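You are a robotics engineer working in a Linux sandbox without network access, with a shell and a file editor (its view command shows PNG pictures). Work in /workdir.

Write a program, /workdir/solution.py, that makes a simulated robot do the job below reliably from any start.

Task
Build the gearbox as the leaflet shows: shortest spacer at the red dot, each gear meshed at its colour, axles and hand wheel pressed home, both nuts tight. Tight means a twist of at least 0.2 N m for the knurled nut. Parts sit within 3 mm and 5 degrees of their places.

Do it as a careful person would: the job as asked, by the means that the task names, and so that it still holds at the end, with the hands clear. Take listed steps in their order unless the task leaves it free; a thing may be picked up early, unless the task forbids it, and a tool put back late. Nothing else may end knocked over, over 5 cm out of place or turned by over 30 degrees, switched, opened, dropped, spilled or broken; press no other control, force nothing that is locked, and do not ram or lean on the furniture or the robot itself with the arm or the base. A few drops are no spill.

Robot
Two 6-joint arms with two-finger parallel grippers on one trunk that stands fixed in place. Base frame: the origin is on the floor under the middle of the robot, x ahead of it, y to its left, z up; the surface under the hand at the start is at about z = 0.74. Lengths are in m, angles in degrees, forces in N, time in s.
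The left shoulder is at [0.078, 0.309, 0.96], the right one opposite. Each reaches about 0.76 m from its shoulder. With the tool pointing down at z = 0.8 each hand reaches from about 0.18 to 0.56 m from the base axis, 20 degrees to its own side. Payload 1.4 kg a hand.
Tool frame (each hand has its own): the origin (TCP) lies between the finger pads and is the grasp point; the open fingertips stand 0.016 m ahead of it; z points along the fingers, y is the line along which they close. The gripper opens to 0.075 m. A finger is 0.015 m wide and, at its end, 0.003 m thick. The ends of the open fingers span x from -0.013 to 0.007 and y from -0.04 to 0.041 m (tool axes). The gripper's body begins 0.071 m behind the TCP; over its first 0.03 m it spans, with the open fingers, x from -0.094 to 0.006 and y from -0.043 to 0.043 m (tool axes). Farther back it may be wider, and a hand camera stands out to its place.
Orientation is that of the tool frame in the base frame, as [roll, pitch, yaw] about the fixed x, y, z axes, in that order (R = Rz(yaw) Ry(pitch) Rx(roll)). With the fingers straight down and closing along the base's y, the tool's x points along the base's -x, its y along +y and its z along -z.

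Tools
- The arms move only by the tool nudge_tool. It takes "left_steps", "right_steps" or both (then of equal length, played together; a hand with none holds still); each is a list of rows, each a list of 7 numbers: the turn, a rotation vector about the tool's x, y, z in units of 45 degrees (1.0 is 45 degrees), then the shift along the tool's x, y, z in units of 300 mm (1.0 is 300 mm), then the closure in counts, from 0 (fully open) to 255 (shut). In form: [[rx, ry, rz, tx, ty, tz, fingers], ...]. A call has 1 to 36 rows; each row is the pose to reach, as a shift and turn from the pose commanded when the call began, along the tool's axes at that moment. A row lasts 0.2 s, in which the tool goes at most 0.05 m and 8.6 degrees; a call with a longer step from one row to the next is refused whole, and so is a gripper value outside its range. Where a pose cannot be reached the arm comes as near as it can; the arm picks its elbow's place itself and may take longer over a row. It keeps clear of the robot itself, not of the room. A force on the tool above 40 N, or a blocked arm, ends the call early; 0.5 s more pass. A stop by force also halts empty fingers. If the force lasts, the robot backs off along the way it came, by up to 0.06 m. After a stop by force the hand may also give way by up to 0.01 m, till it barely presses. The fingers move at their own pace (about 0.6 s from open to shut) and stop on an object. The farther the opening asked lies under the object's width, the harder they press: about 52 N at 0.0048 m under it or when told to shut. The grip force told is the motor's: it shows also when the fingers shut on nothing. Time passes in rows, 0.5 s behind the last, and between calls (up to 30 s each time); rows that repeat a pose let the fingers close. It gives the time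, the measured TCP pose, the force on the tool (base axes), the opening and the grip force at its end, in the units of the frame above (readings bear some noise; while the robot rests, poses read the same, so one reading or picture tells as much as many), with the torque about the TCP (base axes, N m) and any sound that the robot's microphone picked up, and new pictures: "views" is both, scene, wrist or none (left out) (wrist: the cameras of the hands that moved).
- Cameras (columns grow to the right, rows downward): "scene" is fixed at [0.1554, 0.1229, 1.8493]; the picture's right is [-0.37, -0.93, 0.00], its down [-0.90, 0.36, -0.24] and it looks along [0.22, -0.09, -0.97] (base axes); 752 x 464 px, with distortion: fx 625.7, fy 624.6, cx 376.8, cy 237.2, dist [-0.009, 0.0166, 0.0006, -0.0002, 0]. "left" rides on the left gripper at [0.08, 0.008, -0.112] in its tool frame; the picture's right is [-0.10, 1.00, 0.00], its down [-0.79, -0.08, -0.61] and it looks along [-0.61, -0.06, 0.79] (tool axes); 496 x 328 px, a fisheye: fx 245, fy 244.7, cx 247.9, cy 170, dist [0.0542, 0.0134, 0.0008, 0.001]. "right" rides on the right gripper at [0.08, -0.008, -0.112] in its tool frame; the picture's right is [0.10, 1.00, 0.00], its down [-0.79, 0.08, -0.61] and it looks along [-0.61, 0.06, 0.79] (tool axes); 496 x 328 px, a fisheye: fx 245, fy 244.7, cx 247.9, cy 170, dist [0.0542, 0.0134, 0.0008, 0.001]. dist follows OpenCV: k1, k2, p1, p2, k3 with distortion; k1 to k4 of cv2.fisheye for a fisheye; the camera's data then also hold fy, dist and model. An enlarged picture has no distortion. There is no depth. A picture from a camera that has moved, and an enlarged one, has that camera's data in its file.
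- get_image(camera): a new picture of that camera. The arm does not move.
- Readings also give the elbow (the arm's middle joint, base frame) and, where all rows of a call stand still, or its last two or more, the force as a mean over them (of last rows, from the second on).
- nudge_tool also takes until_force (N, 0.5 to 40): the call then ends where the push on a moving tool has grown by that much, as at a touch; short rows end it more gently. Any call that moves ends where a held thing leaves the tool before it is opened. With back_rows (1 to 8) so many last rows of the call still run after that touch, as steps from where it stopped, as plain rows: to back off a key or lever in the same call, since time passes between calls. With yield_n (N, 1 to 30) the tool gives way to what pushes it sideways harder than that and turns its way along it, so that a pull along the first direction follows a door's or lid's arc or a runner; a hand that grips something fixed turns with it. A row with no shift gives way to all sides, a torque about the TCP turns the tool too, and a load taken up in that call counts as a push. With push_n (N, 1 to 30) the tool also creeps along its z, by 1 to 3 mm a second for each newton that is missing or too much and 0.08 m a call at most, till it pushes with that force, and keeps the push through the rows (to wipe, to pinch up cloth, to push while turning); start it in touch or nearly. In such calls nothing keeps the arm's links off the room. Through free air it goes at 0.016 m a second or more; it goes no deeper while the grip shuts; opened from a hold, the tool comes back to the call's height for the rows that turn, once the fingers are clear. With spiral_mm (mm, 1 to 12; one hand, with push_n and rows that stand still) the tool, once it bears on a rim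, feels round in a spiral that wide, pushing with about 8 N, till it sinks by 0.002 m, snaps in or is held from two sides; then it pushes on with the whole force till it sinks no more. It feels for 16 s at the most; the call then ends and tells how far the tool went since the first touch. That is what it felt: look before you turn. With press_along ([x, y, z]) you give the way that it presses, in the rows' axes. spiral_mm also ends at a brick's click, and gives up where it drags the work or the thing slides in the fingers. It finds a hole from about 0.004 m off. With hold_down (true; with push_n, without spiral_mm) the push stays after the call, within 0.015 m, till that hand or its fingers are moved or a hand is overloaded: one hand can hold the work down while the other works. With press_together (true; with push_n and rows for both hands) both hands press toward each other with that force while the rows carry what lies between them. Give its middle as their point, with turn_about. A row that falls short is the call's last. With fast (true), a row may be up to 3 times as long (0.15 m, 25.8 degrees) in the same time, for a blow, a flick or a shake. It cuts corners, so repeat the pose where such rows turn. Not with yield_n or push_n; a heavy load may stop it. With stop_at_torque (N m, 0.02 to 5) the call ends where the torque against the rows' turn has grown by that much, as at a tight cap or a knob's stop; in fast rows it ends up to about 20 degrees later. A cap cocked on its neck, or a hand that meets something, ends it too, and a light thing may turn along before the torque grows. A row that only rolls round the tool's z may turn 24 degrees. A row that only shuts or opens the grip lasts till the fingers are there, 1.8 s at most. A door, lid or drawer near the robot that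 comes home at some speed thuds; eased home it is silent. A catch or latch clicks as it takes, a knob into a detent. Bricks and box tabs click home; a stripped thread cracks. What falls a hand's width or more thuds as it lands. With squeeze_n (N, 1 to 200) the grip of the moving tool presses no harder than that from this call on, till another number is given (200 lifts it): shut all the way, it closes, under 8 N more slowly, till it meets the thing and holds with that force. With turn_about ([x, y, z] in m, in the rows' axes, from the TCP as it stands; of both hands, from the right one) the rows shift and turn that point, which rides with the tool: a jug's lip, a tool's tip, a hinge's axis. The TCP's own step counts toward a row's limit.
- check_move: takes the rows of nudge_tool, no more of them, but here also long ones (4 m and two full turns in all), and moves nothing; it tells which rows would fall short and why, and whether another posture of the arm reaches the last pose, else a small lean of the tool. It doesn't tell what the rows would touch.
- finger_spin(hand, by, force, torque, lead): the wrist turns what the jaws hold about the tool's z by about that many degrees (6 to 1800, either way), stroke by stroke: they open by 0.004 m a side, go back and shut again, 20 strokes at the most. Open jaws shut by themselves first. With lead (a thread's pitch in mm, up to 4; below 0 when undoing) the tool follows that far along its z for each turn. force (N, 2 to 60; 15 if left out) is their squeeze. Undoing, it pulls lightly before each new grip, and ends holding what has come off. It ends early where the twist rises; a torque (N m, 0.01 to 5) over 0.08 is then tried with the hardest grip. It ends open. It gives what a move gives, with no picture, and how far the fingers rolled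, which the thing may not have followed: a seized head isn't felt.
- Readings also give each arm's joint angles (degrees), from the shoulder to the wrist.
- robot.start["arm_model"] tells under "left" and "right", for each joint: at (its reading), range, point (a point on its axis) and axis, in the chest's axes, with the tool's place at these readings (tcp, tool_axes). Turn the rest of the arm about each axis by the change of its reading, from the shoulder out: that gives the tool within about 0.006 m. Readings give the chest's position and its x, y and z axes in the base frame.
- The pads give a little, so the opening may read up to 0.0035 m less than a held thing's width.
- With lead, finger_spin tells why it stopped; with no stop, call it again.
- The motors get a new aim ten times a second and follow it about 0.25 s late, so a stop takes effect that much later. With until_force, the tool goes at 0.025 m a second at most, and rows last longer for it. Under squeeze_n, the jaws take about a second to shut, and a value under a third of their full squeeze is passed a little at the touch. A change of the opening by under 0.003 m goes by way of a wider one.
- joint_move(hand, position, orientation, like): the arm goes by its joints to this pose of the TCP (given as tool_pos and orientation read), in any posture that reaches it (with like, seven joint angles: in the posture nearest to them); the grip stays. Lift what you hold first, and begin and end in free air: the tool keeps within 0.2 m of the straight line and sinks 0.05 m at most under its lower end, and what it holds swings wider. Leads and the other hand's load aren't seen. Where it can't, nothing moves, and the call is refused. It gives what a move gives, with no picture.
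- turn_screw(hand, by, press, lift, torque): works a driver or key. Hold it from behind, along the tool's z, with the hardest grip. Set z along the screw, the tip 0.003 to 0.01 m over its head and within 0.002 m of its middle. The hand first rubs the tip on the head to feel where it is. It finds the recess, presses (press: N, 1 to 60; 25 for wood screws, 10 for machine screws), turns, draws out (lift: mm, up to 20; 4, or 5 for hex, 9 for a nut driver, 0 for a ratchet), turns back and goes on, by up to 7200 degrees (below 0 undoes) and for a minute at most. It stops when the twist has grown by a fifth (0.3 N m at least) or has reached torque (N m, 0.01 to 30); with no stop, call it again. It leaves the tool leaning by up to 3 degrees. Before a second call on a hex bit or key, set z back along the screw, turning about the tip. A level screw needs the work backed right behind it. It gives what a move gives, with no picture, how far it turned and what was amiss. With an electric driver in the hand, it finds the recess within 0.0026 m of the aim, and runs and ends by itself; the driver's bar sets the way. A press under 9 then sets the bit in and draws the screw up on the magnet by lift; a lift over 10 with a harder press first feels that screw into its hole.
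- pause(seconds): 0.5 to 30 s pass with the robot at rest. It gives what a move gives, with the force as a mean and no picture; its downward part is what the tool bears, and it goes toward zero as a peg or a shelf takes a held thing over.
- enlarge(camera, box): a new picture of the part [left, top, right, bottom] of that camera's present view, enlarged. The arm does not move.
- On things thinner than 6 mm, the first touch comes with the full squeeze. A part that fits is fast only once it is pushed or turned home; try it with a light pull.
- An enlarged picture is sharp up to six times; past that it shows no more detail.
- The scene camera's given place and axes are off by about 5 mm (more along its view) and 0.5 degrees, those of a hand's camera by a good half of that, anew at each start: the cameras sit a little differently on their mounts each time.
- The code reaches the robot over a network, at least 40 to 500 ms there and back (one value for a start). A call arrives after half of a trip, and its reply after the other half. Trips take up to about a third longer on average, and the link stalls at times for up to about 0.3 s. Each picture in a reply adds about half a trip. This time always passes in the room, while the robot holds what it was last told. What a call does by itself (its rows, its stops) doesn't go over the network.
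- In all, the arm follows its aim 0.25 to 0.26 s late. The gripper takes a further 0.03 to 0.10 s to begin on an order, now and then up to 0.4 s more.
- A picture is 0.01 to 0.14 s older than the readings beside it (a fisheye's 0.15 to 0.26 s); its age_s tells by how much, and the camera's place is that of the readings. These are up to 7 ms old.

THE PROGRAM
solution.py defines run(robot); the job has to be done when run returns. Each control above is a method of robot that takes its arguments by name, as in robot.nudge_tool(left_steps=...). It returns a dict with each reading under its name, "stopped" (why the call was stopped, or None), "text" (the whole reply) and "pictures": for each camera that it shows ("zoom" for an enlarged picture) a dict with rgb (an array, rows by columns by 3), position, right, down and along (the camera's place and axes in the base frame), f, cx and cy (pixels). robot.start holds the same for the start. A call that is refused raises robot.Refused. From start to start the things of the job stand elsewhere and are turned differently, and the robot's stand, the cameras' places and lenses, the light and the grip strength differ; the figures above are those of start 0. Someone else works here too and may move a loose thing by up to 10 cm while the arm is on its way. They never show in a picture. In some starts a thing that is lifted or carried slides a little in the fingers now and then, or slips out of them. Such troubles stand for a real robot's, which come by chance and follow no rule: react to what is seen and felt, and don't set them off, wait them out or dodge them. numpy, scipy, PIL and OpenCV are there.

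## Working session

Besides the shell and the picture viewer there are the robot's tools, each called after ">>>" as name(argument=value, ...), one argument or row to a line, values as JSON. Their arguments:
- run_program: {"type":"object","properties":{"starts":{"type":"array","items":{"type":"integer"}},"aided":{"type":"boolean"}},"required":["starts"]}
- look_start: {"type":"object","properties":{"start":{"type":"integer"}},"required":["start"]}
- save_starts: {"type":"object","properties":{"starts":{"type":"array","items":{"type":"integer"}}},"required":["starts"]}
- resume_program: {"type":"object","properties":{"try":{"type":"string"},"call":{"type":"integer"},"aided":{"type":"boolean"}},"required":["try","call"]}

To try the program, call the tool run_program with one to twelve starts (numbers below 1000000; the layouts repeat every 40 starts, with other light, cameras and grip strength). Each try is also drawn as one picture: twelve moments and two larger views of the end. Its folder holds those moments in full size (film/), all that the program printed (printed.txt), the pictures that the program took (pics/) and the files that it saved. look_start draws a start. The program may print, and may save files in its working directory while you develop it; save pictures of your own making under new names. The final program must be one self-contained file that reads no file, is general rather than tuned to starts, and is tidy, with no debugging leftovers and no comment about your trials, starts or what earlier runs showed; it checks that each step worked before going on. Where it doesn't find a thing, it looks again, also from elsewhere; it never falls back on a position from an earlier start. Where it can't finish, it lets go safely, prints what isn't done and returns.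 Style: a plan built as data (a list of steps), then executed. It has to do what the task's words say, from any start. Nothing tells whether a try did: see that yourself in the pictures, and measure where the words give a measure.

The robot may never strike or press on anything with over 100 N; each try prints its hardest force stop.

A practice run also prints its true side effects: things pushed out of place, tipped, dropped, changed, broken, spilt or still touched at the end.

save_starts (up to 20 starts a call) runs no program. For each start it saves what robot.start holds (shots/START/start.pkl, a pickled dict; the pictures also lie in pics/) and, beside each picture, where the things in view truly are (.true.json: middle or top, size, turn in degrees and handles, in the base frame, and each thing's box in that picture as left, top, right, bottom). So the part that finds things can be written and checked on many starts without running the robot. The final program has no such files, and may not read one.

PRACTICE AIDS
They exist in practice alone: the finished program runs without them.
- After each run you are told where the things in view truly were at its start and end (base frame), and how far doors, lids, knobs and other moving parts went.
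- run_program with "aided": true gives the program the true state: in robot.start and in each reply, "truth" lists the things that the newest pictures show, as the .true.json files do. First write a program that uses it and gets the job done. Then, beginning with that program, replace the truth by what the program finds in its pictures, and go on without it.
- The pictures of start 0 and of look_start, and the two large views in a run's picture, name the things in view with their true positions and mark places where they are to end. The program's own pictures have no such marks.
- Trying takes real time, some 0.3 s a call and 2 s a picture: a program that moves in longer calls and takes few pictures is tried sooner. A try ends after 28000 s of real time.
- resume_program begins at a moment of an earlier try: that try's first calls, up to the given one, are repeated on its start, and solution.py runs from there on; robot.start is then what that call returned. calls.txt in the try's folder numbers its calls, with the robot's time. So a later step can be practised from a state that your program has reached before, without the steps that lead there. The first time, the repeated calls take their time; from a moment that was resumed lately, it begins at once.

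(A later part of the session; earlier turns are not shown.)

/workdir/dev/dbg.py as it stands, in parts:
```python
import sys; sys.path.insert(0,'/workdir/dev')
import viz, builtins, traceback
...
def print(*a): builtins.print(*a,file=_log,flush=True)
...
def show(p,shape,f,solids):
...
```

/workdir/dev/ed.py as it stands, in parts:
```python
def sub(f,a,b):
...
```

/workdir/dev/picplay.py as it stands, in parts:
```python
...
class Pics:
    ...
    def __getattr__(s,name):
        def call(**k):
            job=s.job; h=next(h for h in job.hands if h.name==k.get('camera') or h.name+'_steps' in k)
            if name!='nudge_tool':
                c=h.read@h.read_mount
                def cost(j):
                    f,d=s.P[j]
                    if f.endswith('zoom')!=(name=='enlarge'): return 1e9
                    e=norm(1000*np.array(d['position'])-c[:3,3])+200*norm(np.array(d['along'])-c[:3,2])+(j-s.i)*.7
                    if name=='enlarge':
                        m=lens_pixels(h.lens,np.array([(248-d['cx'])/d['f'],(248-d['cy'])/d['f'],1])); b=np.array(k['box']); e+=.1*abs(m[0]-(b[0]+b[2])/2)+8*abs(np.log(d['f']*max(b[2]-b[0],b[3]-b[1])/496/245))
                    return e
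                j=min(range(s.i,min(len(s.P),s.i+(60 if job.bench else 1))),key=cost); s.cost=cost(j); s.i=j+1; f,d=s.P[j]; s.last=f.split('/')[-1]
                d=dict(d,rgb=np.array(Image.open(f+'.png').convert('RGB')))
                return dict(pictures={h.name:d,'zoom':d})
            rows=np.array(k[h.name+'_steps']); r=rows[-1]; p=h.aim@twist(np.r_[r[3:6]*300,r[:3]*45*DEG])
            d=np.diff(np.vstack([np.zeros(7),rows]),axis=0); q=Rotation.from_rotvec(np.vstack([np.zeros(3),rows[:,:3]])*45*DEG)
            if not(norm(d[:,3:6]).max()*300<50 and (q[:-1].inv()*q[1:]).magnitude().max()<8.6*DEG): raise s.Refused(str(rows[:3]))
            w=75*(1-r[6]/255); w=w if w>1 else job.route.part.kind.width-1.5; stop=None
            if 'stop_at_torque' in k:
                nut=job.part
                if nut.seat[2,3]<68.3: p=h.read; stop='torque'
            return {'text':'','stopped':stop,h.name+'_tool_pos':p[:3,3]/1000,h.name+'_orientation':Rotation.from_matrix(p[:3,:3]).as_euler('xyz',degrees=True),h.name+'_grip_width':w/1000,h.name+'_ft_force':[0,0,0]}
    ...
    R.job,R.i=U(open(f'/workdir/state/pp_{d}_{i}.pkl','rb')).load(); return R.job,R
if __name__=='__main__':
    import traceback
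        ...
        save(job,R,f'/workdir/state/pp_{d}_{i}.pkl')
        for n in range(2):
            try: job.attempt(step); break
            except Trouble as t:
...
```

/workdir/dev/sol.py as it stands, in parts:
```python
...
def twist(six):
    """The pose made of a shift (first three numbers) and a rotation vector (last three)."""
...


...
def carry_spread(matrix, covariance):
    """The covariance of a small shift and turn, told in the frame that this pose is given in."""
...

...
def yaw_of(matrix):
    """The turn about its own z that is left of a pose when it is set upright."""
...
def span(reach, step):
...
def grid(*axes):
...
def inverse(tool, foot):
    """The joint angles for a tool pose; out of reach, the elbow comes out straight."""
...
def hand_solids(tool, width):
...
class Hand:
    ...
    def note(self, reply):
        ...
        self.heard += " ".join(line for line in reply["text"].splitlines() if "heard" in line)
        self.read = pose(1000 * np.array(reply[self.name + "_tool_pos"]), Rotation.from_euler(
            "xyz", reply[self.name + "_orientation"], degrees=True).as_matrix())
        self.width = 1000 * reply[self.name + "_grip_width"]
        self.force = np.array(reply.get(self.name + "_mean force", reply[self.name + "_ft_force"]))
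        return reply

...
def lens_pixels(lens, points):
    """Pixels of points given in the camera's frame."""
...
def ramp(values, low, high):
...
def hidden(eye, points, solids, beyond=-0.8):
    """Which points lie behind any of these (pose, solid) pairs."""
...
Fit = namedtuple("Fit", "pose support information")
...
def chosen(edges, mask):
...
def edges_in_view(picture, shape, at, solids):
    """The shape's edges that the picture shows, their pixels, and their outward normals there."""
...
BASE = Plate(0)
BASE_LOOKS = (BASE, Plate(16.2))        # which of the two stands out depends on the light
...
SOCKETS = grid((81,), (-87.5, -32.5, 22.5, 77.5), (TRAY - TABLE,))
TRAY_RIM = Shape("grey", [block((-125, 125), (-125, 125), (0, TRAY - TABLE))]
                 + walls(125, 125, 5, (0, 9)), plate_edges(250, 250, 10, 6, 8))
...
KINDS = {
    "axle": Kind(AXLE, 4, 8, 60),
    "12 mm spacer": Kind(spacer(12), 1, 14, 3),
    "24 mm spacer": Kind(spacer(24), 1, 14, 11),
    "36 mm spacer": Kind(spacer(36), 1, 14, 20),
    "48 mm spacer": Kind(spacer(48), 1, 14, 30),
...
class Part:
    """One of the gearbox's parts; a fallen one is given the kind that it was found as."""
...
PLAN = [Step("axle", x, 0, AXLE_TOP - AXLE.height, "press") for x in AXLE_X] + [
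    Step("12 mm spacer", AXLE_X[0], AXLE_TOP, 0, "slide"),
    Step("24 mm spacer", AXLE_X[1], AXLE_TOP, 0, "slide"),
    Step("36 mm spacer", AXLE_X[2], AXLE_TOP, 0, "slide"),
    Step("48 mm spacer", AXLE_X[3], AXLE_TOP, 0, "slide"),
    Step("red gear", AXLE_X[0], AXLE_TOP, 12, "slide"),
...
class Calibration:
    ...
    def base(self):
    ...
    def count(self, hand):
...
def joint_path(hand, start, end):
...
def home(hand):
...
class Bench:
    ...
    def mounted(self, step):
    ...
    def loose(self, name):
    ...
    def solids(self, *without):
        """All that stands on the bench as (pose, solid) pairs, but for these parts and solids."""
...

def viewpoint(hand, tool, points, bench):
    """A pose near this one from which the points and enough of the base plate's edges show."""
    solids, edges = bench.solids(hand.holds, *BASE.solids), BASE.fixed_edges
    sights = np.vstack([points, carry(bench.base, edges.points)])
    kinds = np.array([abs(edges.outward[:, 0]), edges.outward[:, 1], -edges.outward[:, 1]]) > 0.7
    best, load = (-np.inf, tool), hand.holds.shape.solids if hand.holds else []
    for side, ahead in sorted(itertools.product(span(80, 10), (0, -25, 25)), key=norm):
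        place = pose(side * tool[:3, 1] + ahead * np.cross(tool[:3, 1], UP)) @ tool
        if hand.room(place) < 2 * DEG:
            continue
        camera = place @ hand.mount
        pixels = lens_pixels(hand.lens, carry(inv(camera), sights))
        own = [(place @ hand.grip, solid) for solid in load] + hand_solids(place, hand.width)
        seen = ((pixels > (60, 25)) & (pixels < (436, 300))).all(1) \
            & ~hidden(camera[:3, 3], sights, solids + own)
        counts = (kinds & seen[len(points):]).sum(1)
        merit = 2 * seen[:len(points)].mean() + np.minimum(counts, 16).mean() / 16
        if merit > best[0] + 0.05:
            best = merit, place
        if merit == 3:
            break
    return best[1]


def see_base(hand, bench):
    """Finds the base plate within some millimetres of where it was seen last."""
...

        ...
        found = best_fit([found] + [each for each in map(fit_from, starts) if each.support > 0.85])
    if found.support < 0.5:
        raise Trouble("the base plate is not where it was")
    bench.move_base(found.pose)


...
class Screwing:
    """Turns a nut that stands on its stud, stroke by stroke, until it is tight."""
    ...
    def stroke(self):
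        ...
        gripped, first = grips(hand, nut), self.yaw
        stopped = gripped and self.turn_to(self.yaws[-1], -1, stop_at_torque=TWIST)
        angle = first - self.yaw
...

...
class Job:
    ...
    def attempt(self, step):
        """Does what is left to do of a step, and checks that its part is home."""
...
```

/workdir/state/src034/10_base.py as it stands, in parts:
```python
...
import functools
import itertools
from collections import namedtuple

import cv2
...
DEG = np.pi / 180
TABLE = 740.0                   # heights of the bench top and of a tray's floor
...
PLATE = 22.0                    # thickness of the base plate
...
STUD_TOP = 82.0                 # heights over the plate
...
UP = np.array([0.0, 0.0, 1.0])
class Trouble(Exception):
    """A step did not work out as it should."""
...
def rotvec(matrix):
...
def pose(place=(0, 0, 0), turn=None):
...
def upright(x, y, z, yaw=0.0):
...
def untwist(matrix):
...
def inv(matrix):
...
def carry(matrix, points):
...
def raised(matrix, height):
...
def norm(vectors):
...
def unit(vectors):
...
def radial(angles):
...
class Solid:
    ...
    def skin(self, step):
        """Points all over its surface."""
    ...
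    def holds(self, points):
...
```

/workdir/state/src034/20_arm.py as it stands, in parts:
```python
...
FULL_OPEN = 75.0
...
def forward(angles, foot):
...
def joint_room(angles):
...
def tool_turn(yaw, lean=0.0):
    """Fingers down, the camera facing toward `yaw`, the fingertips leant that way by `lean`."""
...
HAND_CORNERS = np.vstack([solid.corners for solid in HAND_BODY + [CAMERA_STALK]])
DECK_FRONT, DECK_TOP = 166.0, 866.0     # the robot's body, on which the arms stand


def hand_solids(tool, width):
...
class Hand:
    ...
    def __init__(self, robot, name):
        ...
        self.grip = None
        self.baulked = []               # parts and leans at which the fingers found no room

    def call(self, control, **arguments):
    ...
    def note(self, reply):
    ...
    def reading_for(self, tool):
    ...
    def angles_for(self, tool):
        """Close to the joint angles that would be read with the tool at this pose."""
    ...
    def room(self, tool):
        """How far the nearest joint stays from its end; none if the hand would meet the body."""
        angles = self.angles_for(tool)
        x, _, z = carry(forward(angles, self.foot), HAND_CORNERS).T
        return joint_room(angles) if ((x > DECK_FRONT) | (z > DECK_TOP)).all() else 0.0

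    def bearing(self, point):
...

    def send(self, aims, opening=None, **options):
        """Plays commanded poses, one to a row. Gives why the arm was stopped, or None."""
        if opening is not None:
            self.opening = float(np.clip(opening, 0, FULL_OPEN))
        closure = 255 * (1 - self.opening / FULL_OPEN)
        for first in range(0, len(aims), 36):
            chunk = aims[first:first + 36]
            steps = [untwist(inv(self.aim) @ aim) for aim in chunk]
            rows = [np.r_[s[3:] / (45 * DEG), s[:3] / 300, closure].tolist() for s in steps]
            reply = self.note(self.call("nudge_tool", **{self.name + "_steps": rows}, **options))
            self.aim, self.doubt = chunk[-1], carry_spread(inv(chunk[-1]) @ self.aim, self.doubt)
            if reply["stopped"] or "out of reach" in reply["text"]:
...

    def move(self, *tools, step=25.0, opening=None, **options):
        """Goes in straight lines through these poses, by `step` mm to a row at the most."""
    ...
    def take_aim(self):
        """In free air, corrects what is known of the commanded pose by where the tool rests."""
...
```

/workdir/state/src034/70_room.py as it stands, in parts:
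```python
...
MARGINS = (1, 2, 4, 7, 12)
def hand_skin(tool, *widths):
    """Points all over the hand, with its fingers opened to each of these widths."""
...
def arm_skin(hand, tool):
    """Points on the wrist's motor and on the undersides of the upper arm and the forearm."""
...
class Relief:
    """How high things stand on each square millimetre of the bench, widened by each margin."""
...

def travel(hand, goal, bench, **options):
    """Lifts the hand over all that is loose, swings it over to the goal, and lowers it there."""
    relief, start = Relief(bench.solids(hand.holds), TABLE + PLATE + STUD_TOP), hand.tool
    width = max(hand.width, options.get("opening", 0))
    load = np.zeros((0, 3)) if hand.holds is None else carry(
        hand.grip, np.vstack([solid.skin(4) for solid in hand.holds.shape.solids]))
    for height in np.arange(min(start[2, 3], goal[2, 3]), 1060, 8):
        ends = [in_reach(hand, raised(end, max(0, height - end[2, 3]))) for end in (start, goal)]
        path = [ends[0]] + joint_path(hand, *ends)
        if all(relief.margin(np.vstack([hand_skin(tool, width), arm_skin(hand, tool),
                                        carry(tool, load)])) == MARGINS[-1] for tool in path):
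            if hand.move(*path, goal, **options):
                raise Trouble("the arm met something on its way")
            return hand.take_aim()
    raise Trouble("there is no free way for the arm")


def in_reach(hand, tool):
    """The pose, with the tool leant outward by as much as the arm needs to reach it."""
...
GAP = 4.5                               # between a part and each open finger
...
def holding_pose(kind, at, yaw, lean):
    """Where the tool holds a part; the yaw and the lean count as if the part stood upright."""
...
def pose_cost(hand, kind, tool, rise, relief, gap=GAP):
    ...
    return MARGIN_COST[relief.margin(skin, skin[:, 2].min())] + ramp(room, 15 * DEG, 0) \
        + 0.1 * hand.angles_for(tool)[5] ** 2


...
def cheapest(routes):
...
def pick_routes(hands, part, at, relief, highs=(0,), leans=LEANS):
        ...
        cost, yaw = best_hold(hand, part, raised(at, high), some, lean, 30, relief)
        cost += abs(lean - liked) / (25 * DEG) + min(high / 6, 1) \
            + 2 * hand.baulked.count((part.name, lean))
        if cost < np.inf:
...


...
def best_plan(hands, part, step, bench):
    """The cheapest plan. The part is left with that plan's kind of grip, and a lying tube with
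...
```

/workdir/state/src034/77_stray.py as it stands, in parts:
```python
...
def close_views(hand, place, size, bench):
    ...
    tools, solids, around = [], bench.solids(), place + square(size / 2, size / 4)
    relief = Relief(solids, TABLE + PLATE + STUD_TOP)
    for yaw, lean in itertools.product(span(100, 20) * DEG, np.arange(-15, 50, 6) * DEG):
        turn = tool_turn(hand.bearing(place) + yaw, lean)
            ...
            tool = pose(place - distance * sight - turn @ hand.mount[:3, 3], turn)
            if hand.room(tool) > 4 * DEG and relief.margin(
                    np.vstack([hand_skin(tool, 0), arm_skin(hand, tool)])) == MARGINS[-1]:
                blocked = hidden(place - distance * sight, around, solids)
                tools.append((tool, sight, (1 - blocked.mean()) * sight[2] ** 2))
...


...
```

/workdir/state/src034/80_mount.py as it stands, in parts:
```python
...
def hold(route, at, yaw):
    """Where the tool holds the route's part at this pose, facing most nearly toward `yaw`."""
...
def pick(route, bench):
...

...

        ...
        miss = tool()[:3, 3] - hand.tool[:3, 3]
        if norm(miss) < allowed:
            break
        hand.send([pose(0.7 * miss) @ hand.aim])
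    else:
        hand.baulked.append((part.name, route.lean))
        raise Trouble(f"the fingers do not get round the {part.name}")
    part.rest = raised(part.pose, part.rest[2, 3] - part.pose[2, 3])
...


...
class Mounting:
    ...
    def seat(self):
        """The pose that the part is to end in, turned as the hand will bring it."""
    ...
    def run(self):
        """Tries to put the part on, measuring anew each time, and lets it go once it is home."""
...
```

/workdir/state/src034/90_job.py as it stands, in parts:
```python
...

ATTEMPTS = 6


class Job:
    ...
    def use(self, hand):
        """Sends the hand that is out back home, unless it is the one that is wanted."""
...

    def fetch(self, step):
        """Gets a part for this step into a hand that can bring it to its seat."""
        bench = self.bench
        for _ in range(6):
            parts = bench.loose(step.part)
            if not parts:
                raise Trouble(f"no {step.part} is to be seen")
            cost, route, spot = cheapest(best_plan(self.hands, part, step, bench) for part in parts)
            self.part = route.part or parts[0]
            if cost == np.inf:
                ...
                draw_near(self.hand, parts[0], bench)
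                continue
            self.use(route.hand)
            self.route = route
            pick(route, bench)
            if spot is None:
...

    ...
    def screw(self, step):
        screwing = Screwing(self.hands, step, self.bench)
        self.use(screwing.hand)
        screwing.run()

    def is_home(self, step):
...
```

```bash
cd /workdir; cat > /tmp/e3.py <<'E'
import sys; sys.path.insert(0,'/workdir/dev')
from ed import sub
f='src/10_base.py'
sub(f,'import itertools\n','import itertools\nimport re\n')
f='src/20_arm.py'
sub(f,'''DECK_FRONT, DECK_TOP = 166.0, 866.0     # the robot's body, on which the arms stand
''','''DECK_FRONT, DECK_TOP = 166.0, 866.0     # the robot's body, on which the arms stand
SHOULDER_RADIUS = 90.0                  # how far a hand has to keep from its arm's first axis
''')
sub(f,'''        self.baulked = []               # parts and leans at which the fingers found no room
''','''        self.baulked = []               # poses that have proved to be of no use
''')
sub(f,'''        x, _, z = carry(forward(angles, self.foot), HAND_CORNERS).T
        return joint_room(angles) if ((x > DECK_FRONT) | (z > DECK_TOP)).all() else 0.0
''','''        corners = carry(forward(angles, self.foot), HAND_CORNERS)
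        clear = ((corners[:, 0] > DECK_FRONT) | (corners[:, 2] > DECK_TOP)) \\
            & (norm(corners[:, :2] - self.foot[:2]) > SHOULDER_RADIUS)
        return joint_room(angles) if clear.all() else 0.0

    def dislike(self, tool):
        """How like this pose is to those that have proved to be of no use, up to 1 for each."""
        near = [inv(other) @ tool for other in self.baulked if norm((other - tool)[:3, 3]) < 30]
        return sum(ramp(norm(rotvec(way)), 30 * DEG, 0) for way in near)

    def reaches(self, tools, opening):
        """Asks the robot whether it stays clear of itself at these poses, with a little to spare."""
        out = radial(self.bearing(tools[0][:3, 3]))
        free = pose(self.foot + 330 * out + 40 * UP, tool_turn(self.bearing(tools[0][:3, 3])))
        aims = [free] + [self.reading_for(pose(-5 * radial(self.bearing(tool[:3, 3]))) @ tool)
                         for tool in tools]
        verdict = self.call("check_move", **self.rows(aims, opening))["text"]
        short = re.findall(r"\\d+", verdict.partition("fall short")[2].partition("(")[0])
        failed = [tool for row, tool in enumerate(tools, 2) if str(row) in short]
        self.baulked += failed
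        return not failed
''')
sub(f,'''    def send(self, aims, opening=None, **options):
''','''    def rows(self, aims, opening):
        """Commanded poses, in the form in which the robot takes them."""
        steps, closure = [untwist(inv(self.aim) @ aim) for aim in aims], 1 - opening / FULL_OPEN
        return {self.name + "_steps": [np.r_[s[3:] / (45 * DEG), s[:3] / 300, 255 * closure].tolist()
                                       for s in steps]}

    def send(self, aims, opening=None, **options):
''')
sub(f,'''        closure = 255 * (1 - self.opening / FULL_OPEN)
''','')
sub(f,'''            steps = [untwist(inv(self.aim) @ aim) for aim in chunk]
            rows = [np.r_[s[3:] / (45 * DEG), s[:3] / 300, closure].tolist() for s in steps]
            reply = self.note(self.call("nudge_tool", **{self.name + "_steps": rows}, **options))
''','''            reply = self.note(self.call("nudge_tool", **self.rows(chunk, self.opening), **options))
''')
f='src/70_room.py'
sub(f,'''        cost += abs(lean - liked) / (25 * DEG) + min(high / 6, 1) \\
            + 2 * hand.baulked.count((part.name, lean))
''','''        cost += abs(lean - liked) / (25 * DEG) + min(high / 6, 1)
''')
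sub(f,'''        + 0.1 * hand.angles_for(tool)[5] ** 2
''','''        + 0.1 * hand.angles_for(tool)[5] ** 2 + 5 * hand.dislike(tool)
''')
sub(f,'''def travel(hand, goal, bench, **options):
    """Lifts the hand over all that is loose, swings it over to the goal, and lowers it there."""
    relief, start = Relief(bench.solids(hand.holds), TABLE + PLATE + STUD_TOP), hand.tool
    width = max(hand.width, options.get("opening", 0))
    load = np.zeros((0, 3)) if hand.holds is None else carry(
        hand.grip, np.vstack([solid.skin(4) for solid in hand.holds.shape.solids]))
    for height in np.arange(min(start[2, 3], goal[2, 3]), 1060, 8):
        ends = [in_reach(hand, raised(end, max(0, height - end[2, 3]))) for end in (start, goal)]
        path = [ends[0]] + joint_path(hand, *ends)
        if all(relief.margin(np.vstack([hand_skin(tool, width), arm_skin(hand, tool),
                                        carry(tool, load)])) == MARGINS[-1] for tool in path):
            if hand.move(*path, goal, **options):
                raise Trouble("the arm met something on its way")
            return hand.take_aim()
    raise Trouble("there is no free way for the arm")
''','''def clearance(hand, relief, width):
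    """A function that gives the margin of the arm and its load for a pose of the tool."""
    load = np.zeros((0, 3)) if hand.holds is None else carry(
        hand.grip, np.vstack([solid.skin(4) for solid in hand.holds.shape.solids]))
    return lambda tool: relief.margin(
        np.vstack([hand_skin(tool, width), arm_skin(hand, tool), carry(tool, load)]))


def drawn_in(hand, tool, reach):
    """The pose, brought within `reach` of the arm's first axis."""
    out = (tool[:3, 3] - hand.foot) * (1, 1, 0)
    return pose(min(0, reach - norm(out)) * unit(out)) @ tool


def paths(hand, goal):
    """Ways from over the tool to over the goal: ever higher, then with the arm drawn in."""
    start = hand.tool
    heights = np.arange(min(start[2, 3], goal[2, 3]), 1060, 8)
    for reach, height in itertools.product((None, 480, 400, 320), heights):
        ends = [in_reach(hand, raised(end, max(0, height - end[2, 3]))) for end in (start, goal)]
        stops = [ends[0], *(drawn_in(hand, end, reach) for end in ends if reach), ends[1]]
        yield stops[:1] + [tool for leg in zip(stops, stops[1:]) for tool in joint_path(hand, *leg)]


def travel(hand, goal, bench, **options):
    """Lifts the hand over all that is loose, swings it over to the goal, and lowers it there."""
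    margin = clearance(hand, Relief(bench.solids(hand.holds), TABLE + PLATE + STUD_TOP),
                       max(hand.width, options.get("opening", 0)))
    for least in MARGINS[::-2]:
        for path in paths(hand, goal):
            if all(margin(tool) >= least for tool in path):
                if hand.move(*path, goal, **options):
                    raise Trouble("the arm met something on its way")
                return hand.take_aim()
    raise Trouble("there is no free way for the arm")
''')
f='src/77_stray.py'
sub(f,'''    relief = Relief(solids, TABLE + PLATE + STUD_TOP)
''','''    margin = clearance(hand, Relief(solids, TABLE + PLATE + STUD_TOP), 0)
''')
sub(f,'''            if hand.room(tool) > 4 * DEG and relief.margin(
                    np.vstack([hand_skin(tool, 0), arm_skin(hand, tool)])) == MARGINS[-1]:
''','''            if hand.room(tool) > 4 * DEG and margin(tool) == MARGINS[-1]:
''')
f='src/80_mount.py'
sub(f,'''        if norm(miss) < allowed:
            break
        hand.send([pose(0.7 * miss) @ hand.aim])
    else:
        hand.baulked.append((part.name, route.lean))
''','''        if not allowed < norm(miss) < 20:
            break
        hand.send([pose(0.7 * miss) @ hand.aim])
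    if norm(miss) > allowed:
        hand.baulked.append(tool())
''')
f='src/90_job.py'
sub(f,'''    def fetch(self, step):
        """Gets a part for this step into a hand that can bring it to its seat."""
        bench = self.bench
        for _ in range(6):
            parts = bench.loose(step.part)
            if not parts:
                raise Trouble(f"no {step.part} is to be seen")
            cost, route, spot = cheapest(best_plan(self.hands, part, step, bench) for part in parts)
''','''    def choose(self, step, parts):
        """The best plan for any of these parts at whose ends the arm stays clear of the robot."""
        for _ in range(CHOICES):
            plan = cheapest(best_plan(self.hands, part, step, self.bench) for part in parts)
            cost, route, spot = plan
            if cost == np.inf:
                break
            goal = self.bench.base @ upright(step.x, 0, step.level) if spot is None else spot
            ends = [hold(route, route.part.pose, route.pick_yaw),
                    holding_pose(route.part.kind, raised(goal, route.high + route.drop),
                                 route.place_yaw, route.lean)]
            self.use(route.hand)
            if route.hand.reaches(ends, route.part.kind.width + 2 * GAP):
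                break
        return plan

    def fetch(self, step):
        """Gets a part for this step into a hand that can bring it to its seat."""
        bench = self.bench
        for _ in range(6):
            parts = bench.loose(step.part)
            if not parts:
                raise Trouble(f"no {step.part} is to be seen")
            cost, route, spot = self.choose(step, parts)
''')
sub(f,'''                continue
            self.use(route.hand)
            self.route = route
''','''                continue
            self.route = route
''')
sub(f,'''        screwing = Screwing(self.hands, step, self.bench)
        self.use(screwing.hand)
        screwing.run()
''','''        for _ in range(CHOICES):
            screwing = Screwing(self.hands, step, self.bench)
            self.use(screwing.hand)
            if self.hand.reaches([screwing.hold(yaw) for yaw in screwing.yaws], screwing.opening):
                break
        screwing.run()
''')
sub(f,'ATTEMPTS = 6\n','''ATTEMPTS = 6                    # at a step
CHOICES = 12                    # of a grip, while the robot finds the chosen one out of reach
''')
E
python3 /tmp/e3.py; python3 dev/build.py; awk 'length>100 {print FILENAME":"FNR": "$0}' src/*.py; ls runs | grep -E '^0(26|27|29|33)' | tr '\n' ' '; tail -12 dev/dbg.py; cat dev/ck.py
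```

```text
src/20_arm.py:186:         """Asks the robot whether it stays clear of itself at these poses, with a little to spare."""
src/20_arm.py:203:         return {self.name + "_steps": [np.r_[s[3:] / (45 * DEG), s[:3] / 300, 255 * closure].tolist()
026_start0 026_start1 026_start10 026_start11 026_start2 026_start3 026_start4 026_start5 026_start6 026_start7 026_start8 026_start9 027_start13 027_start14 027_start15 027_start17 027_start40 029_start11 029_start12 029_start14 029_start16 029_start18 029_start19 029_start42 029_start43 029_start44 029_start50 029_start7 033_start161 033_start162 033_start163 033_start165 033_start166 033_start167 033_start168 033_start172 033_start174 033_start176 033_start178 033_start179     robot=job.hands[0].robot; i=PLAN.index(step); checkpoint(job,robot,i)
    print(f'== step {i} call {robot.n} t {max(h.reply["time"] for h in job.hands)} real {time.time()-_t0:.0f}',step.part)
    _carry_out(job,step); print(' RESULT',TP(robot,job.bench.mounted(step)),'base',TR(robot,'base',job.bench.base))
Job.carry_out=carry_out; _t0=time.time()
_enter=Mounting.enter
def enter(s):
    r=_enter(s); print('  TAP',r,'aside',F(s.aside[:2]),'sway',F(s.sway[:2]),'h %.1f'%(s.height-s.entry)); return r
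Mounting.enter=enter
_weed=Calibration.weed
def weed(s):
    print('weed',F([norm(m.miss(s.state)) for m in s.measurements])); _weed(s)
Calibration.weed=weed
import sys,pickle; sys.path.insert(0,'/workdir/dev')
import sol
from sol import *
np.set_printoptions(precision=1,suppress=True,linewidth=200); cv2.setNumThreads(1)
def restore(d,i):
    C={k:v for k,v in vars(sol).items()}
    for k,v in KINDS.items(): C['K'+k]=v; C['S'+k]=v.shape
    C['robot']=None
    class U(pickle.Unpickler):
        def persistent_load(s,k): return C[k]
    return U(open(f'/workdir/runs/{d}/ck{i}.pkl','rb')).load()[0]
```

```bash
cd /workdir; for d in runs/033_* ; do awk '/== step 14/{f=1} /== step 15/{f=0} f && /pick|see_rod_top|TAP| base |follow_base/ && !/RESULT/ { if ($2=="pick") {for(i=1;i<=NF;i++) if ($i=="lean") printf "L%s ", $(i+1)} else if ($1=="TAP") printf "TAP:%s ", $2; else if ($2=="see_rod_top") printf "hub:%s%s,%s ", $4,$5,$6; else printf "%s:%s ", substr($2,1,1),$3 } END {print ""}' $d/log.txt; done
```

```text
L0 b:0.97 hub:0.81[0.5,0.0 f:0.96 TAP:True b:1.00 
L5 b:0.96 hub:0.89[0.0,0.4 f:0.97 TAP:True b:0.98 
L40 b:1.00 hub:0.94[0.4,-0.6 f:0.85 TAP:True b:0.94 
L10 b:0.99 hub:0.67[0.1,-0.6 f:1.00 TAP:True b:0.83 
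L5 b:0.90 hub:0.51[0.3,-1.0 f:0.95 TAP:False b:1.00 hub:0.68[0.7,-0.0 f:0.93 TAP:True b:0.93 
L5 b:0.93 hub:0.93[0.1,-0.6 f:1.00 TAP:True b:0.96 
L10 b:0.96 hub:0.93[0.0,0.3 f:0.89 TAP:True b:0.95 
L0 b:0.86 hub:0.92[-0.7,0.2 f:0.99 TAP:True b:0.98 
L20 b:1.00 hub:0.69[-0.0,-0.9 f:1.00 TAP:True b:0.86 
L15 b:1.00 hub:0.88[0.4,-0.5 f:1.00 TAP:False b:1.00 hub:0.84[1.3,0.3 f:0.98 TAP:True b:0.99 
L0 b:1.00 hub:0.87[0.2,0.5 f:0.98 TAP:True b:0.99 
L15 b:0.97 hub:0.67[0.3,0.6 f:0.93 TAP:True b:0.98 
```

```bash
cd /workdir; cat > /tmp/e4.py <<'E'
import sys; sys.path.insert(0,'/workdir/dev')
from ed import sub
f='src/20_arm.py'
sub(f,'Asks the robot whether it stays clear of itself at these poses, with a little to spare.','Asks the robot whether it stays well clear of itself with the tool at these poses.')
sub(f,'''        steps, closure = [untwist(inv(self.aim) @ aim) for aim in aims], 1 - opening / FULL_OPEN
        return {self.name + "_steps": [np.r_[s[3:] / (45 * DEG), s[:3] / 300, 255 * closure].tolist()
                                       for s in steps]}
''','''        closure = 255 * (1 - opening / FULL_OPEN)
        steps = [untwist(inv(self.aim) @ aim) for aim in aims]
        rows = [np.r_[s[3:] / (45 * DEG), s[:3] / 300, closure].tolist() for s in steps]
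        return {self.name + "_steps": rows}
''')
f='src/75_hands.py'
s=open('/workdir/'+f).read(); a=s.index('def viewpoint'); b=s.index('def see_base')
sub(f,s[a:b],'''def viewpoint(hand, tool, points, bench):
    """A pose near this one from which the points and enough of the base plate's edges show."""
    solids, edges = bench.solids(hand.holds, *BASE.solids), BASE.fixed_edges
    margin = clearance(hand, Relief(bench.solids(hand.holds)), hand.width)
    sights = np.vstack([points, carry(bench.base, edges.points)])
    kinds = np.array([abs(edges.outward[:, 0]), edges.outward[:, 1], -edges.outward[:, 1]]) > 0.7
    ways = np.array([tool[:3, 1], np.cross(tool[:3, 1], UP), UP])
    best, load = (-np.inf, tool), hand.holds.shape.solids if hand.holds else []
    for shift in sorted(grid(span(120, 10), (0, -25, 25, -60), (0, 40)), key=norm):
        place, cost = pose(shift @ ways) @ tool, ramp(norm(shift * (1, 2, 3)), 90, 220)
        if 3 - cost < best[0] + 0.05 or hand.room(place) < 2 * DEG:
            continue
        camera = place @ hand.mount
        pixels = lens_pixels(hand.lens, carry(inv(camera), sights))
        own = [(place @ hand.grip, solid) for solid in load] + hand_solids(place, hand.width)
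        seen = ((pixels > (60, 25)) & (pixels < (436, 300))).all(1) \\
            & ~hidden(camera[:3, 3], sights, solids + own)
        enough = ramp((kinds & seen[len(points):]).sum(1), 0, 16).mean()
        merit = (1 + 2 * seen[:len(points)].mean()) * enough - cost - 2 * hand.dislike(place)
        if merit > best[0] + 0.05 and margin(place) >= min(margin(tool), 7):
            best = merit, place
    return best[1]


''')
sub(f,'''    if found.support < 0.5:
        raise Trouble("the base plate is not where it was")
''','''    if found.support < 0.5:
        hand.baulked.append(hand.tool)
        raise Trouble("the base plate is not to be seen where it was")
''')
E
python3 /tmp/e4.py; python3 dev/build.py; cat state/src034/*.py > dev/sol034.py
cat > dev/geo.py <<'E'
"""geometry test on synthetic layouts: perfect kinematics and vision. usage: geo.py module seed0 seed1 [steps]"""
import sys,pickle,glob,importlib,time,traceback; sys.path.insert(0,'/workdir/dev')
sol=importlib.import_module(sys.argv[1]); globals().update({k:v for k,v in vars(sol).items() if not k.startswith('__')})
np.set_printoptions(precision=0,suppress=True,linewidth=200); cv2.setNumThreads(1)
class Fake:
    class Refused(Exception): pass
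    def __getattr__(s,name):
        def call(**k):
            job=s.job; h=next(h for h in job.hands if h.name==k.get('camera') or h.name+'_steps' in k)
            if name=='check_move': return {'text':'every row is in reach'}
            if name!='nudge_tool':
                c=h.read@h.read_mount; d=dict(h.lens,position=c[:3,3]/1000,right=c[:3,0],down=c[:3,1],along=c[:3,2]); return dict(pictures={h.name:d,'zoom':d})
            rows=np.array(k[h.name+'_steps']); r=rows[-1]; p=h.aim@twist(np.r_[r[3:6]*300,r[:3]*45*DEG])
            d=np.diff(np.vstack([np.zeros(7),rows]),axis=0); q=Rotation.from_rotvec(np.vstack([np.zeros(3),rows[:,:3]])*45*DEG)
            if not(norm(d[:,3:6]).max()*300<50 and (q[:-1].inv()*q[1:]).magnitude().max()<8.6*DEG): raise s.Refused('long row')
            for r2 in rows[::2]: s.room=min(s.room,joint_room(inverse(h.aim@twist(np.r_[r2[3:6]*300,r2[:3]*45*DEG]),h.foot)))
            w=75*(1-r[6]/255); w=w if w>1 else job.route.part.kind.width-1.5; stop=None
            if 'stop_at_torque' in k: job.bench.seat(job.part,upright(job.part.seat[0,3],0,68)); p=h.read; stop='torque'
            return {'text':'','stopped':stop,h.name+'_tool_pos':p[:3,3]/1000,h.name+'_orientation':Rotation.from_matrix(p[:3,:3]).as_euler('xyz',degrees=True),h.name+'_grip_width':w/1000,h.name+'_ft_force':[0,0,0]}
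        return call
def restore(f,R):
    C=dict(vars(sol)); C['robot']=R
    for k,v in KINDS.items(): C['K'+k]=v; C['S'+k]=v.shape
    for k in('LEAFLET','TRAY_RIM','BASE'):
        for i,q in enumerate(C[k].solids): C[f'{k}#{i}']=q
    class U(pickle.Unpickler):
        def persistent_load(s,k): return C[k]
    job=U(open(f,'rb')).load()[0]
    for h in job.hands: h.baulked=[]
    for p in job.bench.parts: p.__dict__.update(Part(p.name,p.pose).__dict__)
    R.job=job; return job
FILES=sorted(glob.glob('/workdir/runs/033_*/ck0.pkl')+glob.glob('/workdir/state/pp_*_0.pkl'))
notes=[]
def fakefit(pictures,shape,at,spread,reaches,solids=(),*a,**k):
    if shape is BASE and spread[0]==5:
        p=pictures[0]; e,px,n=edges_in_view(p,shape,at,solids); ok=((px>(40,10))&(px<(456,315))).all(1); e=chosen(e,ok); px=px[ok]; n=n[ok]
        if len(px)<10: return Fit(at,0,None)
        J=np.array([((p.pixels(carry(at@twist(d),e.points))-px)*n).sum(1)/1e-4 for d in 1e-4*np.eye(6)]).T
        C=np.linalg.inv(J.T@J/.5**2+np.diag(1/np.array(spread)**2)); S=carry_spread(pose((-cur.x,0,-cur.entry)),C)
        notes.append(('sd',np.sqrt(np.linalg.eigvalsh(S[:2,:2]).max())))
    return Fit(at,1 if shape is not BASE_LOOKS[1] else 0,None)
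def fakelocate(p,shape,at,ways,spread,solids):
    n=len(edges_in_view(p,shape.cues[-1] if isinstance(shape,Rod) and sys._getframe(1).f_code.co_name=='see_rod_top' else shape,at,solids)[1]); notes.append((sys._getframe(1).f_code.co_name,n)); return Fit(at,1*(n>=10),None)
sol.fit=fakefit; sol.locate=fakelocate
def make(seed):
    rng=np.random.default_rng(seed); R=Fake(); f=FILES[seed%len(FILES)]; job=restore(f,R); b=job.bench
    if seed>=len(FILES):
        rel=Relief(b.solids(*BASE.solids))
        for _ in range(300):
            at=upright(*(b.base[:2,3]+rng.uniform(-1,1,2)*(45,50)),762,rng.uniform(0,7))
            if 270<at[0,3]<560 and rel.margin(carry(at,grid(span(125,5),span(40,5),(-19,))),743)==12: b.base=at; break
    return job,R,f
if __name__=='__main__':
  only=[int(v) for v in sys.argv[4].split(',')] if len(sys.argv)>4 else range(18)
  for seed in range(int(sys.argv[2]),int(sys.argv[3])):
    job,R,f=make(seed); b=job.bench; t=time.time(); out=[]; sds=[]
    for i,cur in enumerate(PLAN):
        notes.clear(); R.room=1
        if i in only:
            try: job.attempt(cur)
            except Trouble as e: out.append(f'{i} TROUBLE {e}')
            sd=[v for k,v in notes if k=='sd']; sds+=sd[:-1]; tag=f'{i}{job.route.hand.name[0]}{job.route.lean/DEG:.0f}' if job.route else i
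            if sd and max(sd[-2:])>.7: out.append(f'{tag} sd '+'/'.join('%.1f'%v for v in sd))
            out+=[f'{tag} {k} {v}' for k,v in notes if k!='sd' and v<20]
            if R.room<-3*DEG: out.append(f'{tag} room {R.room/DEG:.0f}')
        if not b.mounted(cur):
            b.seat(b.loose(cur.part)[0],upright(cur.x,0,cur.level))
            for h in job.hands: h.holds=None; h.read=h.aim=h.reading_for(home(h))
    print(seed,f.split('start')[1][:3],b.base[:2,3],'%.0f'%(yaw_of(b.base)/DEG),'%.0fs'%(time.time()-t),'sd %.2f'%np.mean(sds),'; '.join(out),flush=True)
E
export OMP_NUM_THREADS=1
python3 - <<'E'
import sys; sys.path.insert(0,'dev')
from ed import sub
sub('dev/picplay.py',"            if name!='nudge_tool':\n","            if name=='check_move': return {'text':''}\n            if name!='nudge_tool':\n")
sub('dev/picplay.py',"        for n in range(2):\n","        if len(sys.argv)>2: break\n        for n in range(2):\n")
E
cp dev/sol.py /tmp/sol_new.py; cp dev/sol034.py dev/sol.py
(for s in 20 21 22 23; do python3 dev/picplay.py 034_start$s 0; done &  for s in 26 28 29 30; do python3 dev/picplay.py 034_start$s 0; done; wait); python3 dev/build.py
(timeout 400 python3 dev/geo.py sol034 0 60 14 > /tmp/g1.txt 2>&1 & timeout 400 python3 dev/geo.py sol 0 60 14 > /tmp/g2.txt 2>&1; wait); paste -d'|' /tmp/g1.txt <(cut -d']' -f2- /tmp/g2.txt) | cut -c1-220
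```

```text
0 161 [415.  43.] 118 1s sd 0.37 | 118 2s sd 0.33 
1 162 [409.  48.] 118 1s sd 0.39 | 118 2s sd 0.89 14l0 sd 0.9/0.4
2 163 [538.  47.] -91 1s sd 0.48 | -91 2s sd 0.47 
3 165 [522. 150.] -2 1s sd 0.81 14l10 sd 0.8/0.5| -2 2s sd 0.32 
4 166 [469. 166.] 89 1s sd 0.90 14l5 sd 0.9/0.4; 14l5 see_rod_top 13| 89 2s sd 0.68 14l5 see_rod_top 0
5 167 [421. 109.] 21 1s sd 0.79 14l5 sd 0.8/0.5; 14l5 see_rod_top 16| 21 2s sd 0.51 
6 168 [387.  90.] 157 1s sd 0.32 | 157 2s sd 0.35 
7 172 [380. -23.] 40 1s sd 0.61 14l0 see_rod_top 12| 40 2s sd 0.50 14l0 see_rod_top 3
8 174 [531.  58.] -15 1s sd 0.80 14l20 sd 0.8/0.5| -15 2s sd 0.35 
9 176 [446.  -8.] -18 1s sd 0.82 14l15 sd 0.8/0.5| -18 2s sd 0.33 
10 178 [421.  43.] -81 1s sd 0.36 | -81 2s sd 0.36 
11 179 [403.  44.] -171 1s sd 0.33 | -171 2s sd 0.33 
12 24_ [260. -14.] -105 1s sd 0.36 | -105 2s sd 0.36 
13 25_ [383.  -7.] 52 1s sd 0.73 14l0 sd 0.7/0.5; 14l0 see_rod_top 0| 52 2s sd 0.50 
numpy/_core/fromnumeric.py:3860: RuntimeWarning: Mean of empty slice.| 16 2s sd 5.02 14l40 sd 5.0/0.5; 14l40 see_rod_top 0
  return _methods._mean(a, axis=axis, dtype=dtype,| 149 2s sd 0.29 
numpy/_core/_methods.py:144: RuntimeWarning: invalid value encountered in scalar divide| 9 2s sd 0.47 14l0 see_rod_top 0
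  ret = ret.dtype.type(ret / rcount)| 155 2s sd 0.33 
14 27_ [538. -25.] 16 1s sd nan 14 TROUBLE the base plate is not where it was| 113 2s sd 1.19 14l25 sd 1.2/0.4; 14l25 see_rod_top 6
15 31_ [440.  59.] 149 1s sd 0.31 | 177 2s sd 0.35 
16 161 [401.  55.] 9 1s sd 0.64 14l0 see_rod_top 0| 49 2s sd 0.50 
17 162 [397.  19.] 155 1s sd 0.33 | 33 3s sd 0.36 
18 163 [529.  69.] 113 1s sd 1.19 14l25 sd 1.2/0.4; 14l25 see_rod_top 6| 20 2s sd 0.33 14l5 see_rod_top 0
19 165 [532. 143.] 177 1s sd 0.33 | 52 2s sd 0.68 14l0 see_rod_top 17
20 166 [449. 162.] 49 1s sd 0.76 14l0 sd 0.8/0.5; 14l0 see_rod_top 13| -132 2s sd 1.10 14l45 sd 1.1/0.7
21 167 [384. 122.] 33 1s sd 0.36 | 8 2s sd 0.52 
22 168 [392. 101.] 20 1s sd 0.36 | 137 3s sd 0.33 
23 172 [397.  -9.] 52 1s sd 0.62 14l0 see_rod_top 9| 49 2s sd 0.90 14l0 sd 0.9/0.4
24 174 [531.  65.] -132 1s sd nan 14 TROUBLE the base plate is not where it was| -53 2s sd 0.36 
25 176 [422.  19.] 8 1s sd 0.74 14l10 sd 0.7/0.5| -152 2s sd 0.50 
26 178 [392.  44.] 137 1s sd 0.33 | -12 2s sd 0.40 
27 179 [420.  25.] 49 1s sd 0.87 14l0 sd 0.9/0.4| 16 2s sd 0.47 14l0 see_rod_top 0
28 24_ [292.  25.] -53 1s sd 0.36 | 151 2s sd 0.29 
29 25_ [342.  -7.] -152 1s sd 0.36 | 4 2s sd 0.51 14l0 see_rod_top 0
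30 27_ [547.   3.] -12 1s sd 0.36 | 97 2s sd 0.99 14l15 sd 1.0/0.4; 14l15 see_rod_top 0
31 31_ [438.  76.] 16 1s sd 0.60 14l0 see_rod_top 0| 15 2s sd 0.62 
32 161 [385.  50.] 151 1s sd 0.31 | -2 2s sd 0.50 
33 162 [403.  55.] 4 1s sd 0.72 14l0 sd 0.7/0.5; 14l0 see_rod_top 0| 28 2s sd 0.51 
34 163 [493.  85.] 97 1s sd 0.99 14l15 sd 1.0/0.4; 14l15 see_rod_top 0| 176 2s sd 0.35 
35 165 [507. 146.] 15 1s sd 0.81 14l10 sd 0.8/0.5| -43 2s sd 0.50 14l0 see_rod_top 3
36 166 [440. 156.] -2 1s sd 0.36 | 18 2s sd 1.13 14l30 sd 1.1/0.4; 14l30 see_rod_top 17
37 167 [440. 125.] 28 1s sd 0.79 14l5 sd 0.8/0.5; 14l5 see_rod_top 16| -15 2s sd 0.33 
38 168 [417.  90.] 176 1s sd 0.32 | 76 2s sd 0.67 14l5 see_rod_top 0
39 172 [362. -15.] -43 1s sd 0.61 14l0 see_rod_top 12| 90 2s sd 0.90 14l0 sd 0.9/0.4
40 174 [552.  78.] 18 1s sd 1.13 14l30 sd 1.1/0.4; 14l30 see_rod_top 17| -16 2s sd 0.50 14l0 see_rod_top 0
41 176 [457.  15.] -15 1s sd 0.82 14l15 sd 0.8/0.5| -54 2s sd 0.31 
42 178 [409.  40.] 76 1s sd 0.89 14l5 sd 0.9/0.4|
numpy/_core/fromnumeric.py:3860: RuntimeWarning: Mean of empty slice.
43 179 [433.  53.] 90 1s sd 0.87 14l0 sd 0.9/0.4|  return _methods._mean(a, axis=axis, dtype=dtype,
44 24_ [302. -48.] -16 1s sd 0.35 14l0 see_rod_top 0|
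numpy/_core/_methods.py:144: RuntimeWarning: invalid value encountered i
45 25_ [390.  -4.] -54 1s sd 0.39 |  ret = ret.dtype.type(ret / rcount)
46 27_ [549.  18.] 34 2s sd nan 14 TROUBLE the base plate is not where it was| 34 3s sd nan 14 TROUBLE the base plate is not to be seen where it was
47 31_ [462.  84.] -173 1s sd 0.31 | -173 2s sd 0.29 
48 161 [405.  53.] -154 1s sd 0.32 | -154 2s sd 0.30 
49 162 [396.  57.] 157 1s sd 0.35 | 157 2s sd 0.31 
50 163 [517.  96.] 159 1s sd 0.34 | 159 2s sd 0.25 
51 165 [531. 123.] 22 1s sd 0.86 14l15 sd 0.9/0.5| 22 2s sd 0.62 
52 166 [479. 173.] -152 1s sd 0.33 | -152 2s sd 0.35 
53 167 [377. 131.] 133 1s sd 0.33 | 133 3s sd 0.33 
54 168 [362.  92.] 32 1s sd 0.36 | 32 3s sd 0.38 
55 172 [410.  14.] 88 1s sd 0.62 14l0 see_rod_top 9| 88 2s sd 0.68 14l0 see_rod_top 17
56 174 [512.  80.] 132 1s sd 0.33 | 132 2s sd 0.33 
57 176 [463. -11.] -23 1s sd 0.81 14l20 sd 0.8/0.4| -23 2s sd 0.35 
58 178 [377.  61.] 37 1s sd 0.36 | 37 2s sd 0.51 
59 179 [411.  76.] 47 1s sd 0.34 | 47 2s sd 0.34 Traceback (most recent call last):
  File "/workdir/dev/picplay.py", line 56, in <module>
    d=sys.argv[1]; R=Pics(d); R.job=job=Job(R); job.get_ready(); print(d,len(job.bench.parts),R.last)
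                     ~~~~^^^
  File "/workdir/dev/picplay.py", line 10, in __init__
    s.start=pickle.load(open('/workdir/shots/%s/start.pkl'%d.split('start')[1],'rb')); s.i=0; s.job=None; s.strokes=0
                        ~~~~^^^^^^^^^^^^^^^^^^^^^^^^^^^^^^^^^^^^^^^^^^^^^^^^^^^^^^^^
FileNotFoundError: [Errno 2] No such file or directory: '/workdir/shots/26/start.pkl'
Traceback (most recent call last):
  File "/workdir/dev/picplay.py", line 56, in <module>
    d=sys.argv[1]; R=Pics(d); R.job=job=Job(R); job.get_ready(); print(d,len(job.bench.parts),R.last)
                     ~~~~^^^
  File "/workdir/dev/picplay.py", line 10, in __init__
    s.start=pickle.load(open('/workdir/shots/%s/start.pkl'%d.split('start')[1],'rb')); s.i=0; s.job=None; s.strokes=0
                        ~~~~^^^^^^^^^^^^^^^^^^^^^^^^^^^^^^^^^^^^^^^^^^^^^^^^^^^^^^^^
FileNotFoundError: [Errno 2] No such file or directory: '/workdir/shots/20/start.pkl'
Traceback (most recent call last):
  File "/workdir/dev/picplay.py", line 56, in <module>
    d=sys.argv[1]; R=Pics(d); R.job=job=Job(R); job.get_ready(); print(d,len(job.bench.parts),R.last)
                     ~~~~^^^
  File "/workdir/dev/picplay.py", line 10, in __init__
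    s.start=pickle.load(open('/workdir/shots/%s/start.pkl'%d.split('start')[1],'rb')); s.i=0; s.job=None; s.strokes=0
                        ~~~~^^^^^^^^^^^^^^^^^^^^^^^^^^^^^^^^^^^^^^^^^^^^^^^^^^^^^^^^
FileNotFoundError: [Errno 2] No such file or directory: '/workdir/shots/21/start.pkl'
Traceback (most recent call last):
  File "/workdir/dev/picplay.py", line 56, in <module>
    d=sys.argv[1]; R=Pics(d); R.job=job=Job(R); job.get_ready(); print(d,len(job.bench.parts),R.last)
                     ~~~~^^^
  File "/workdir/dev/picplay.py", line 10, in __init__
    s.start=pickle.load(open('/workdir/shots/%s/start.pkl'%d.split('start')[1],'rb')); s.i=0; s.job=None; s.strokes=0
                        ~~~~^^^^^^^^^^^^^^^^^^^^^^^^^^^^^^^^^^^^^^^^^^^^^^^^^^^^^^^^
FileNotFoundError: [Errno 2] No such file or directory: '/workdir/shots/28/start.pkl'
Traceback (most recent call last):
  File "/workdir/dev/picplay.py", line 56, in <module>
    d=sys.argv[1]; R=Pics(d); R.job=job=Job(R); job.get_ready(); print(d,len(job.bench.parts),R.last)
                     ~~~~^^^
  File "/workdir/dev/picplay.py", line 10, in __init__
    s.start=pickle.load(open('/workdir/shots/%s/start.pkl'%d.split('start')[1],'rb')); s.i=0; s.job=None; s.strokes=0
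                        ~~~~^^^^^^^^^^^^^^^^^^^^^^^^^^^^^^^^^^^^^^^^^^^^^^^^^^^^^^^^
FileNotFoundError: [Errno 2] No such file or directory: '/workdir/shots/22/start.pkl'
Traceback (most recent call last):
  File "/workdir/dev/picplay.py", line 56, in <module>
    d=sys.argv[1]; R=Pics(d); R.job=job=Job(R); job.get_ready(); print(d,len(job.bench.parts),R.last)
                     ~~~~^^^
  File "/workdir/dev/picplay.py", line 10, in __init__
    s.start=pickle.load(open('/workdir/shots/%s/start.pkl'%d.split('start')[1],'rb')); s.i=0; s.job=None; s.strokes=0
                        ~~~~^^^^^^^^^^^^^^^^^^^^^^^^^^^^^^^^^^^^^^^^^^^^^^^^^^^^^^^^
FileNotFoundError: [Errno 2] No such file or directory: '/workdir/shots/29/start.pkl'
Traceback (most recent call last):
  File "/workdir/dev/picplay.py", line 56, in <module>
    d=sys.argv[1]; R=Pics(d); R.job=job=Job(R); job.get_ready(); print(d,len(job.bench.parts),R.last)
                     ~~~~^^^
  File "/workdir/dev/picplay.py", line 10, in __init__
    s.start=pickle.load(open('/workdir/shots/%s/start.pkl'%d.split('start')[1],'rb')); s.i=0; s.job=None; s.strokes=0
                        ~~~~^^^^^^^^^^^^^^^^^^^^^^^^^^^^^^^^^^^^^^^^^^^^^^^^^^^^^^^^
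FileNotFoundError: [Errno 2] No such file or directory: '/workdir/shots/23/start.pkl'
Traceback (most recent call last):
  File "/workdir/dev/picplay.py", line 56, in <module>
    d=sys.argv[1]; R=Pics(d); R.job=job=Job(R); job.get_ready(); print(d,len(job.bench.parts),R.last)
                     ~~~~^^^
  File "/workdir/dev/picplay.py", line 10, in __init__
    s.start=pickle.load(open('/workdir/shots/%s/start.pkl'%d.split('start')[1],'rb')); s.i=0; s.job=None; s.strokes=0
                        ~~~~^^^^^^^^^^^^^^^^^^^^^^^^^^^^^^^^^^^^^^^^^^^^^^^^^^^^^^^^
FileNotFoundError: [Errno 2] No such file or directory: '/workdir/shots/30/start.pkl'
```

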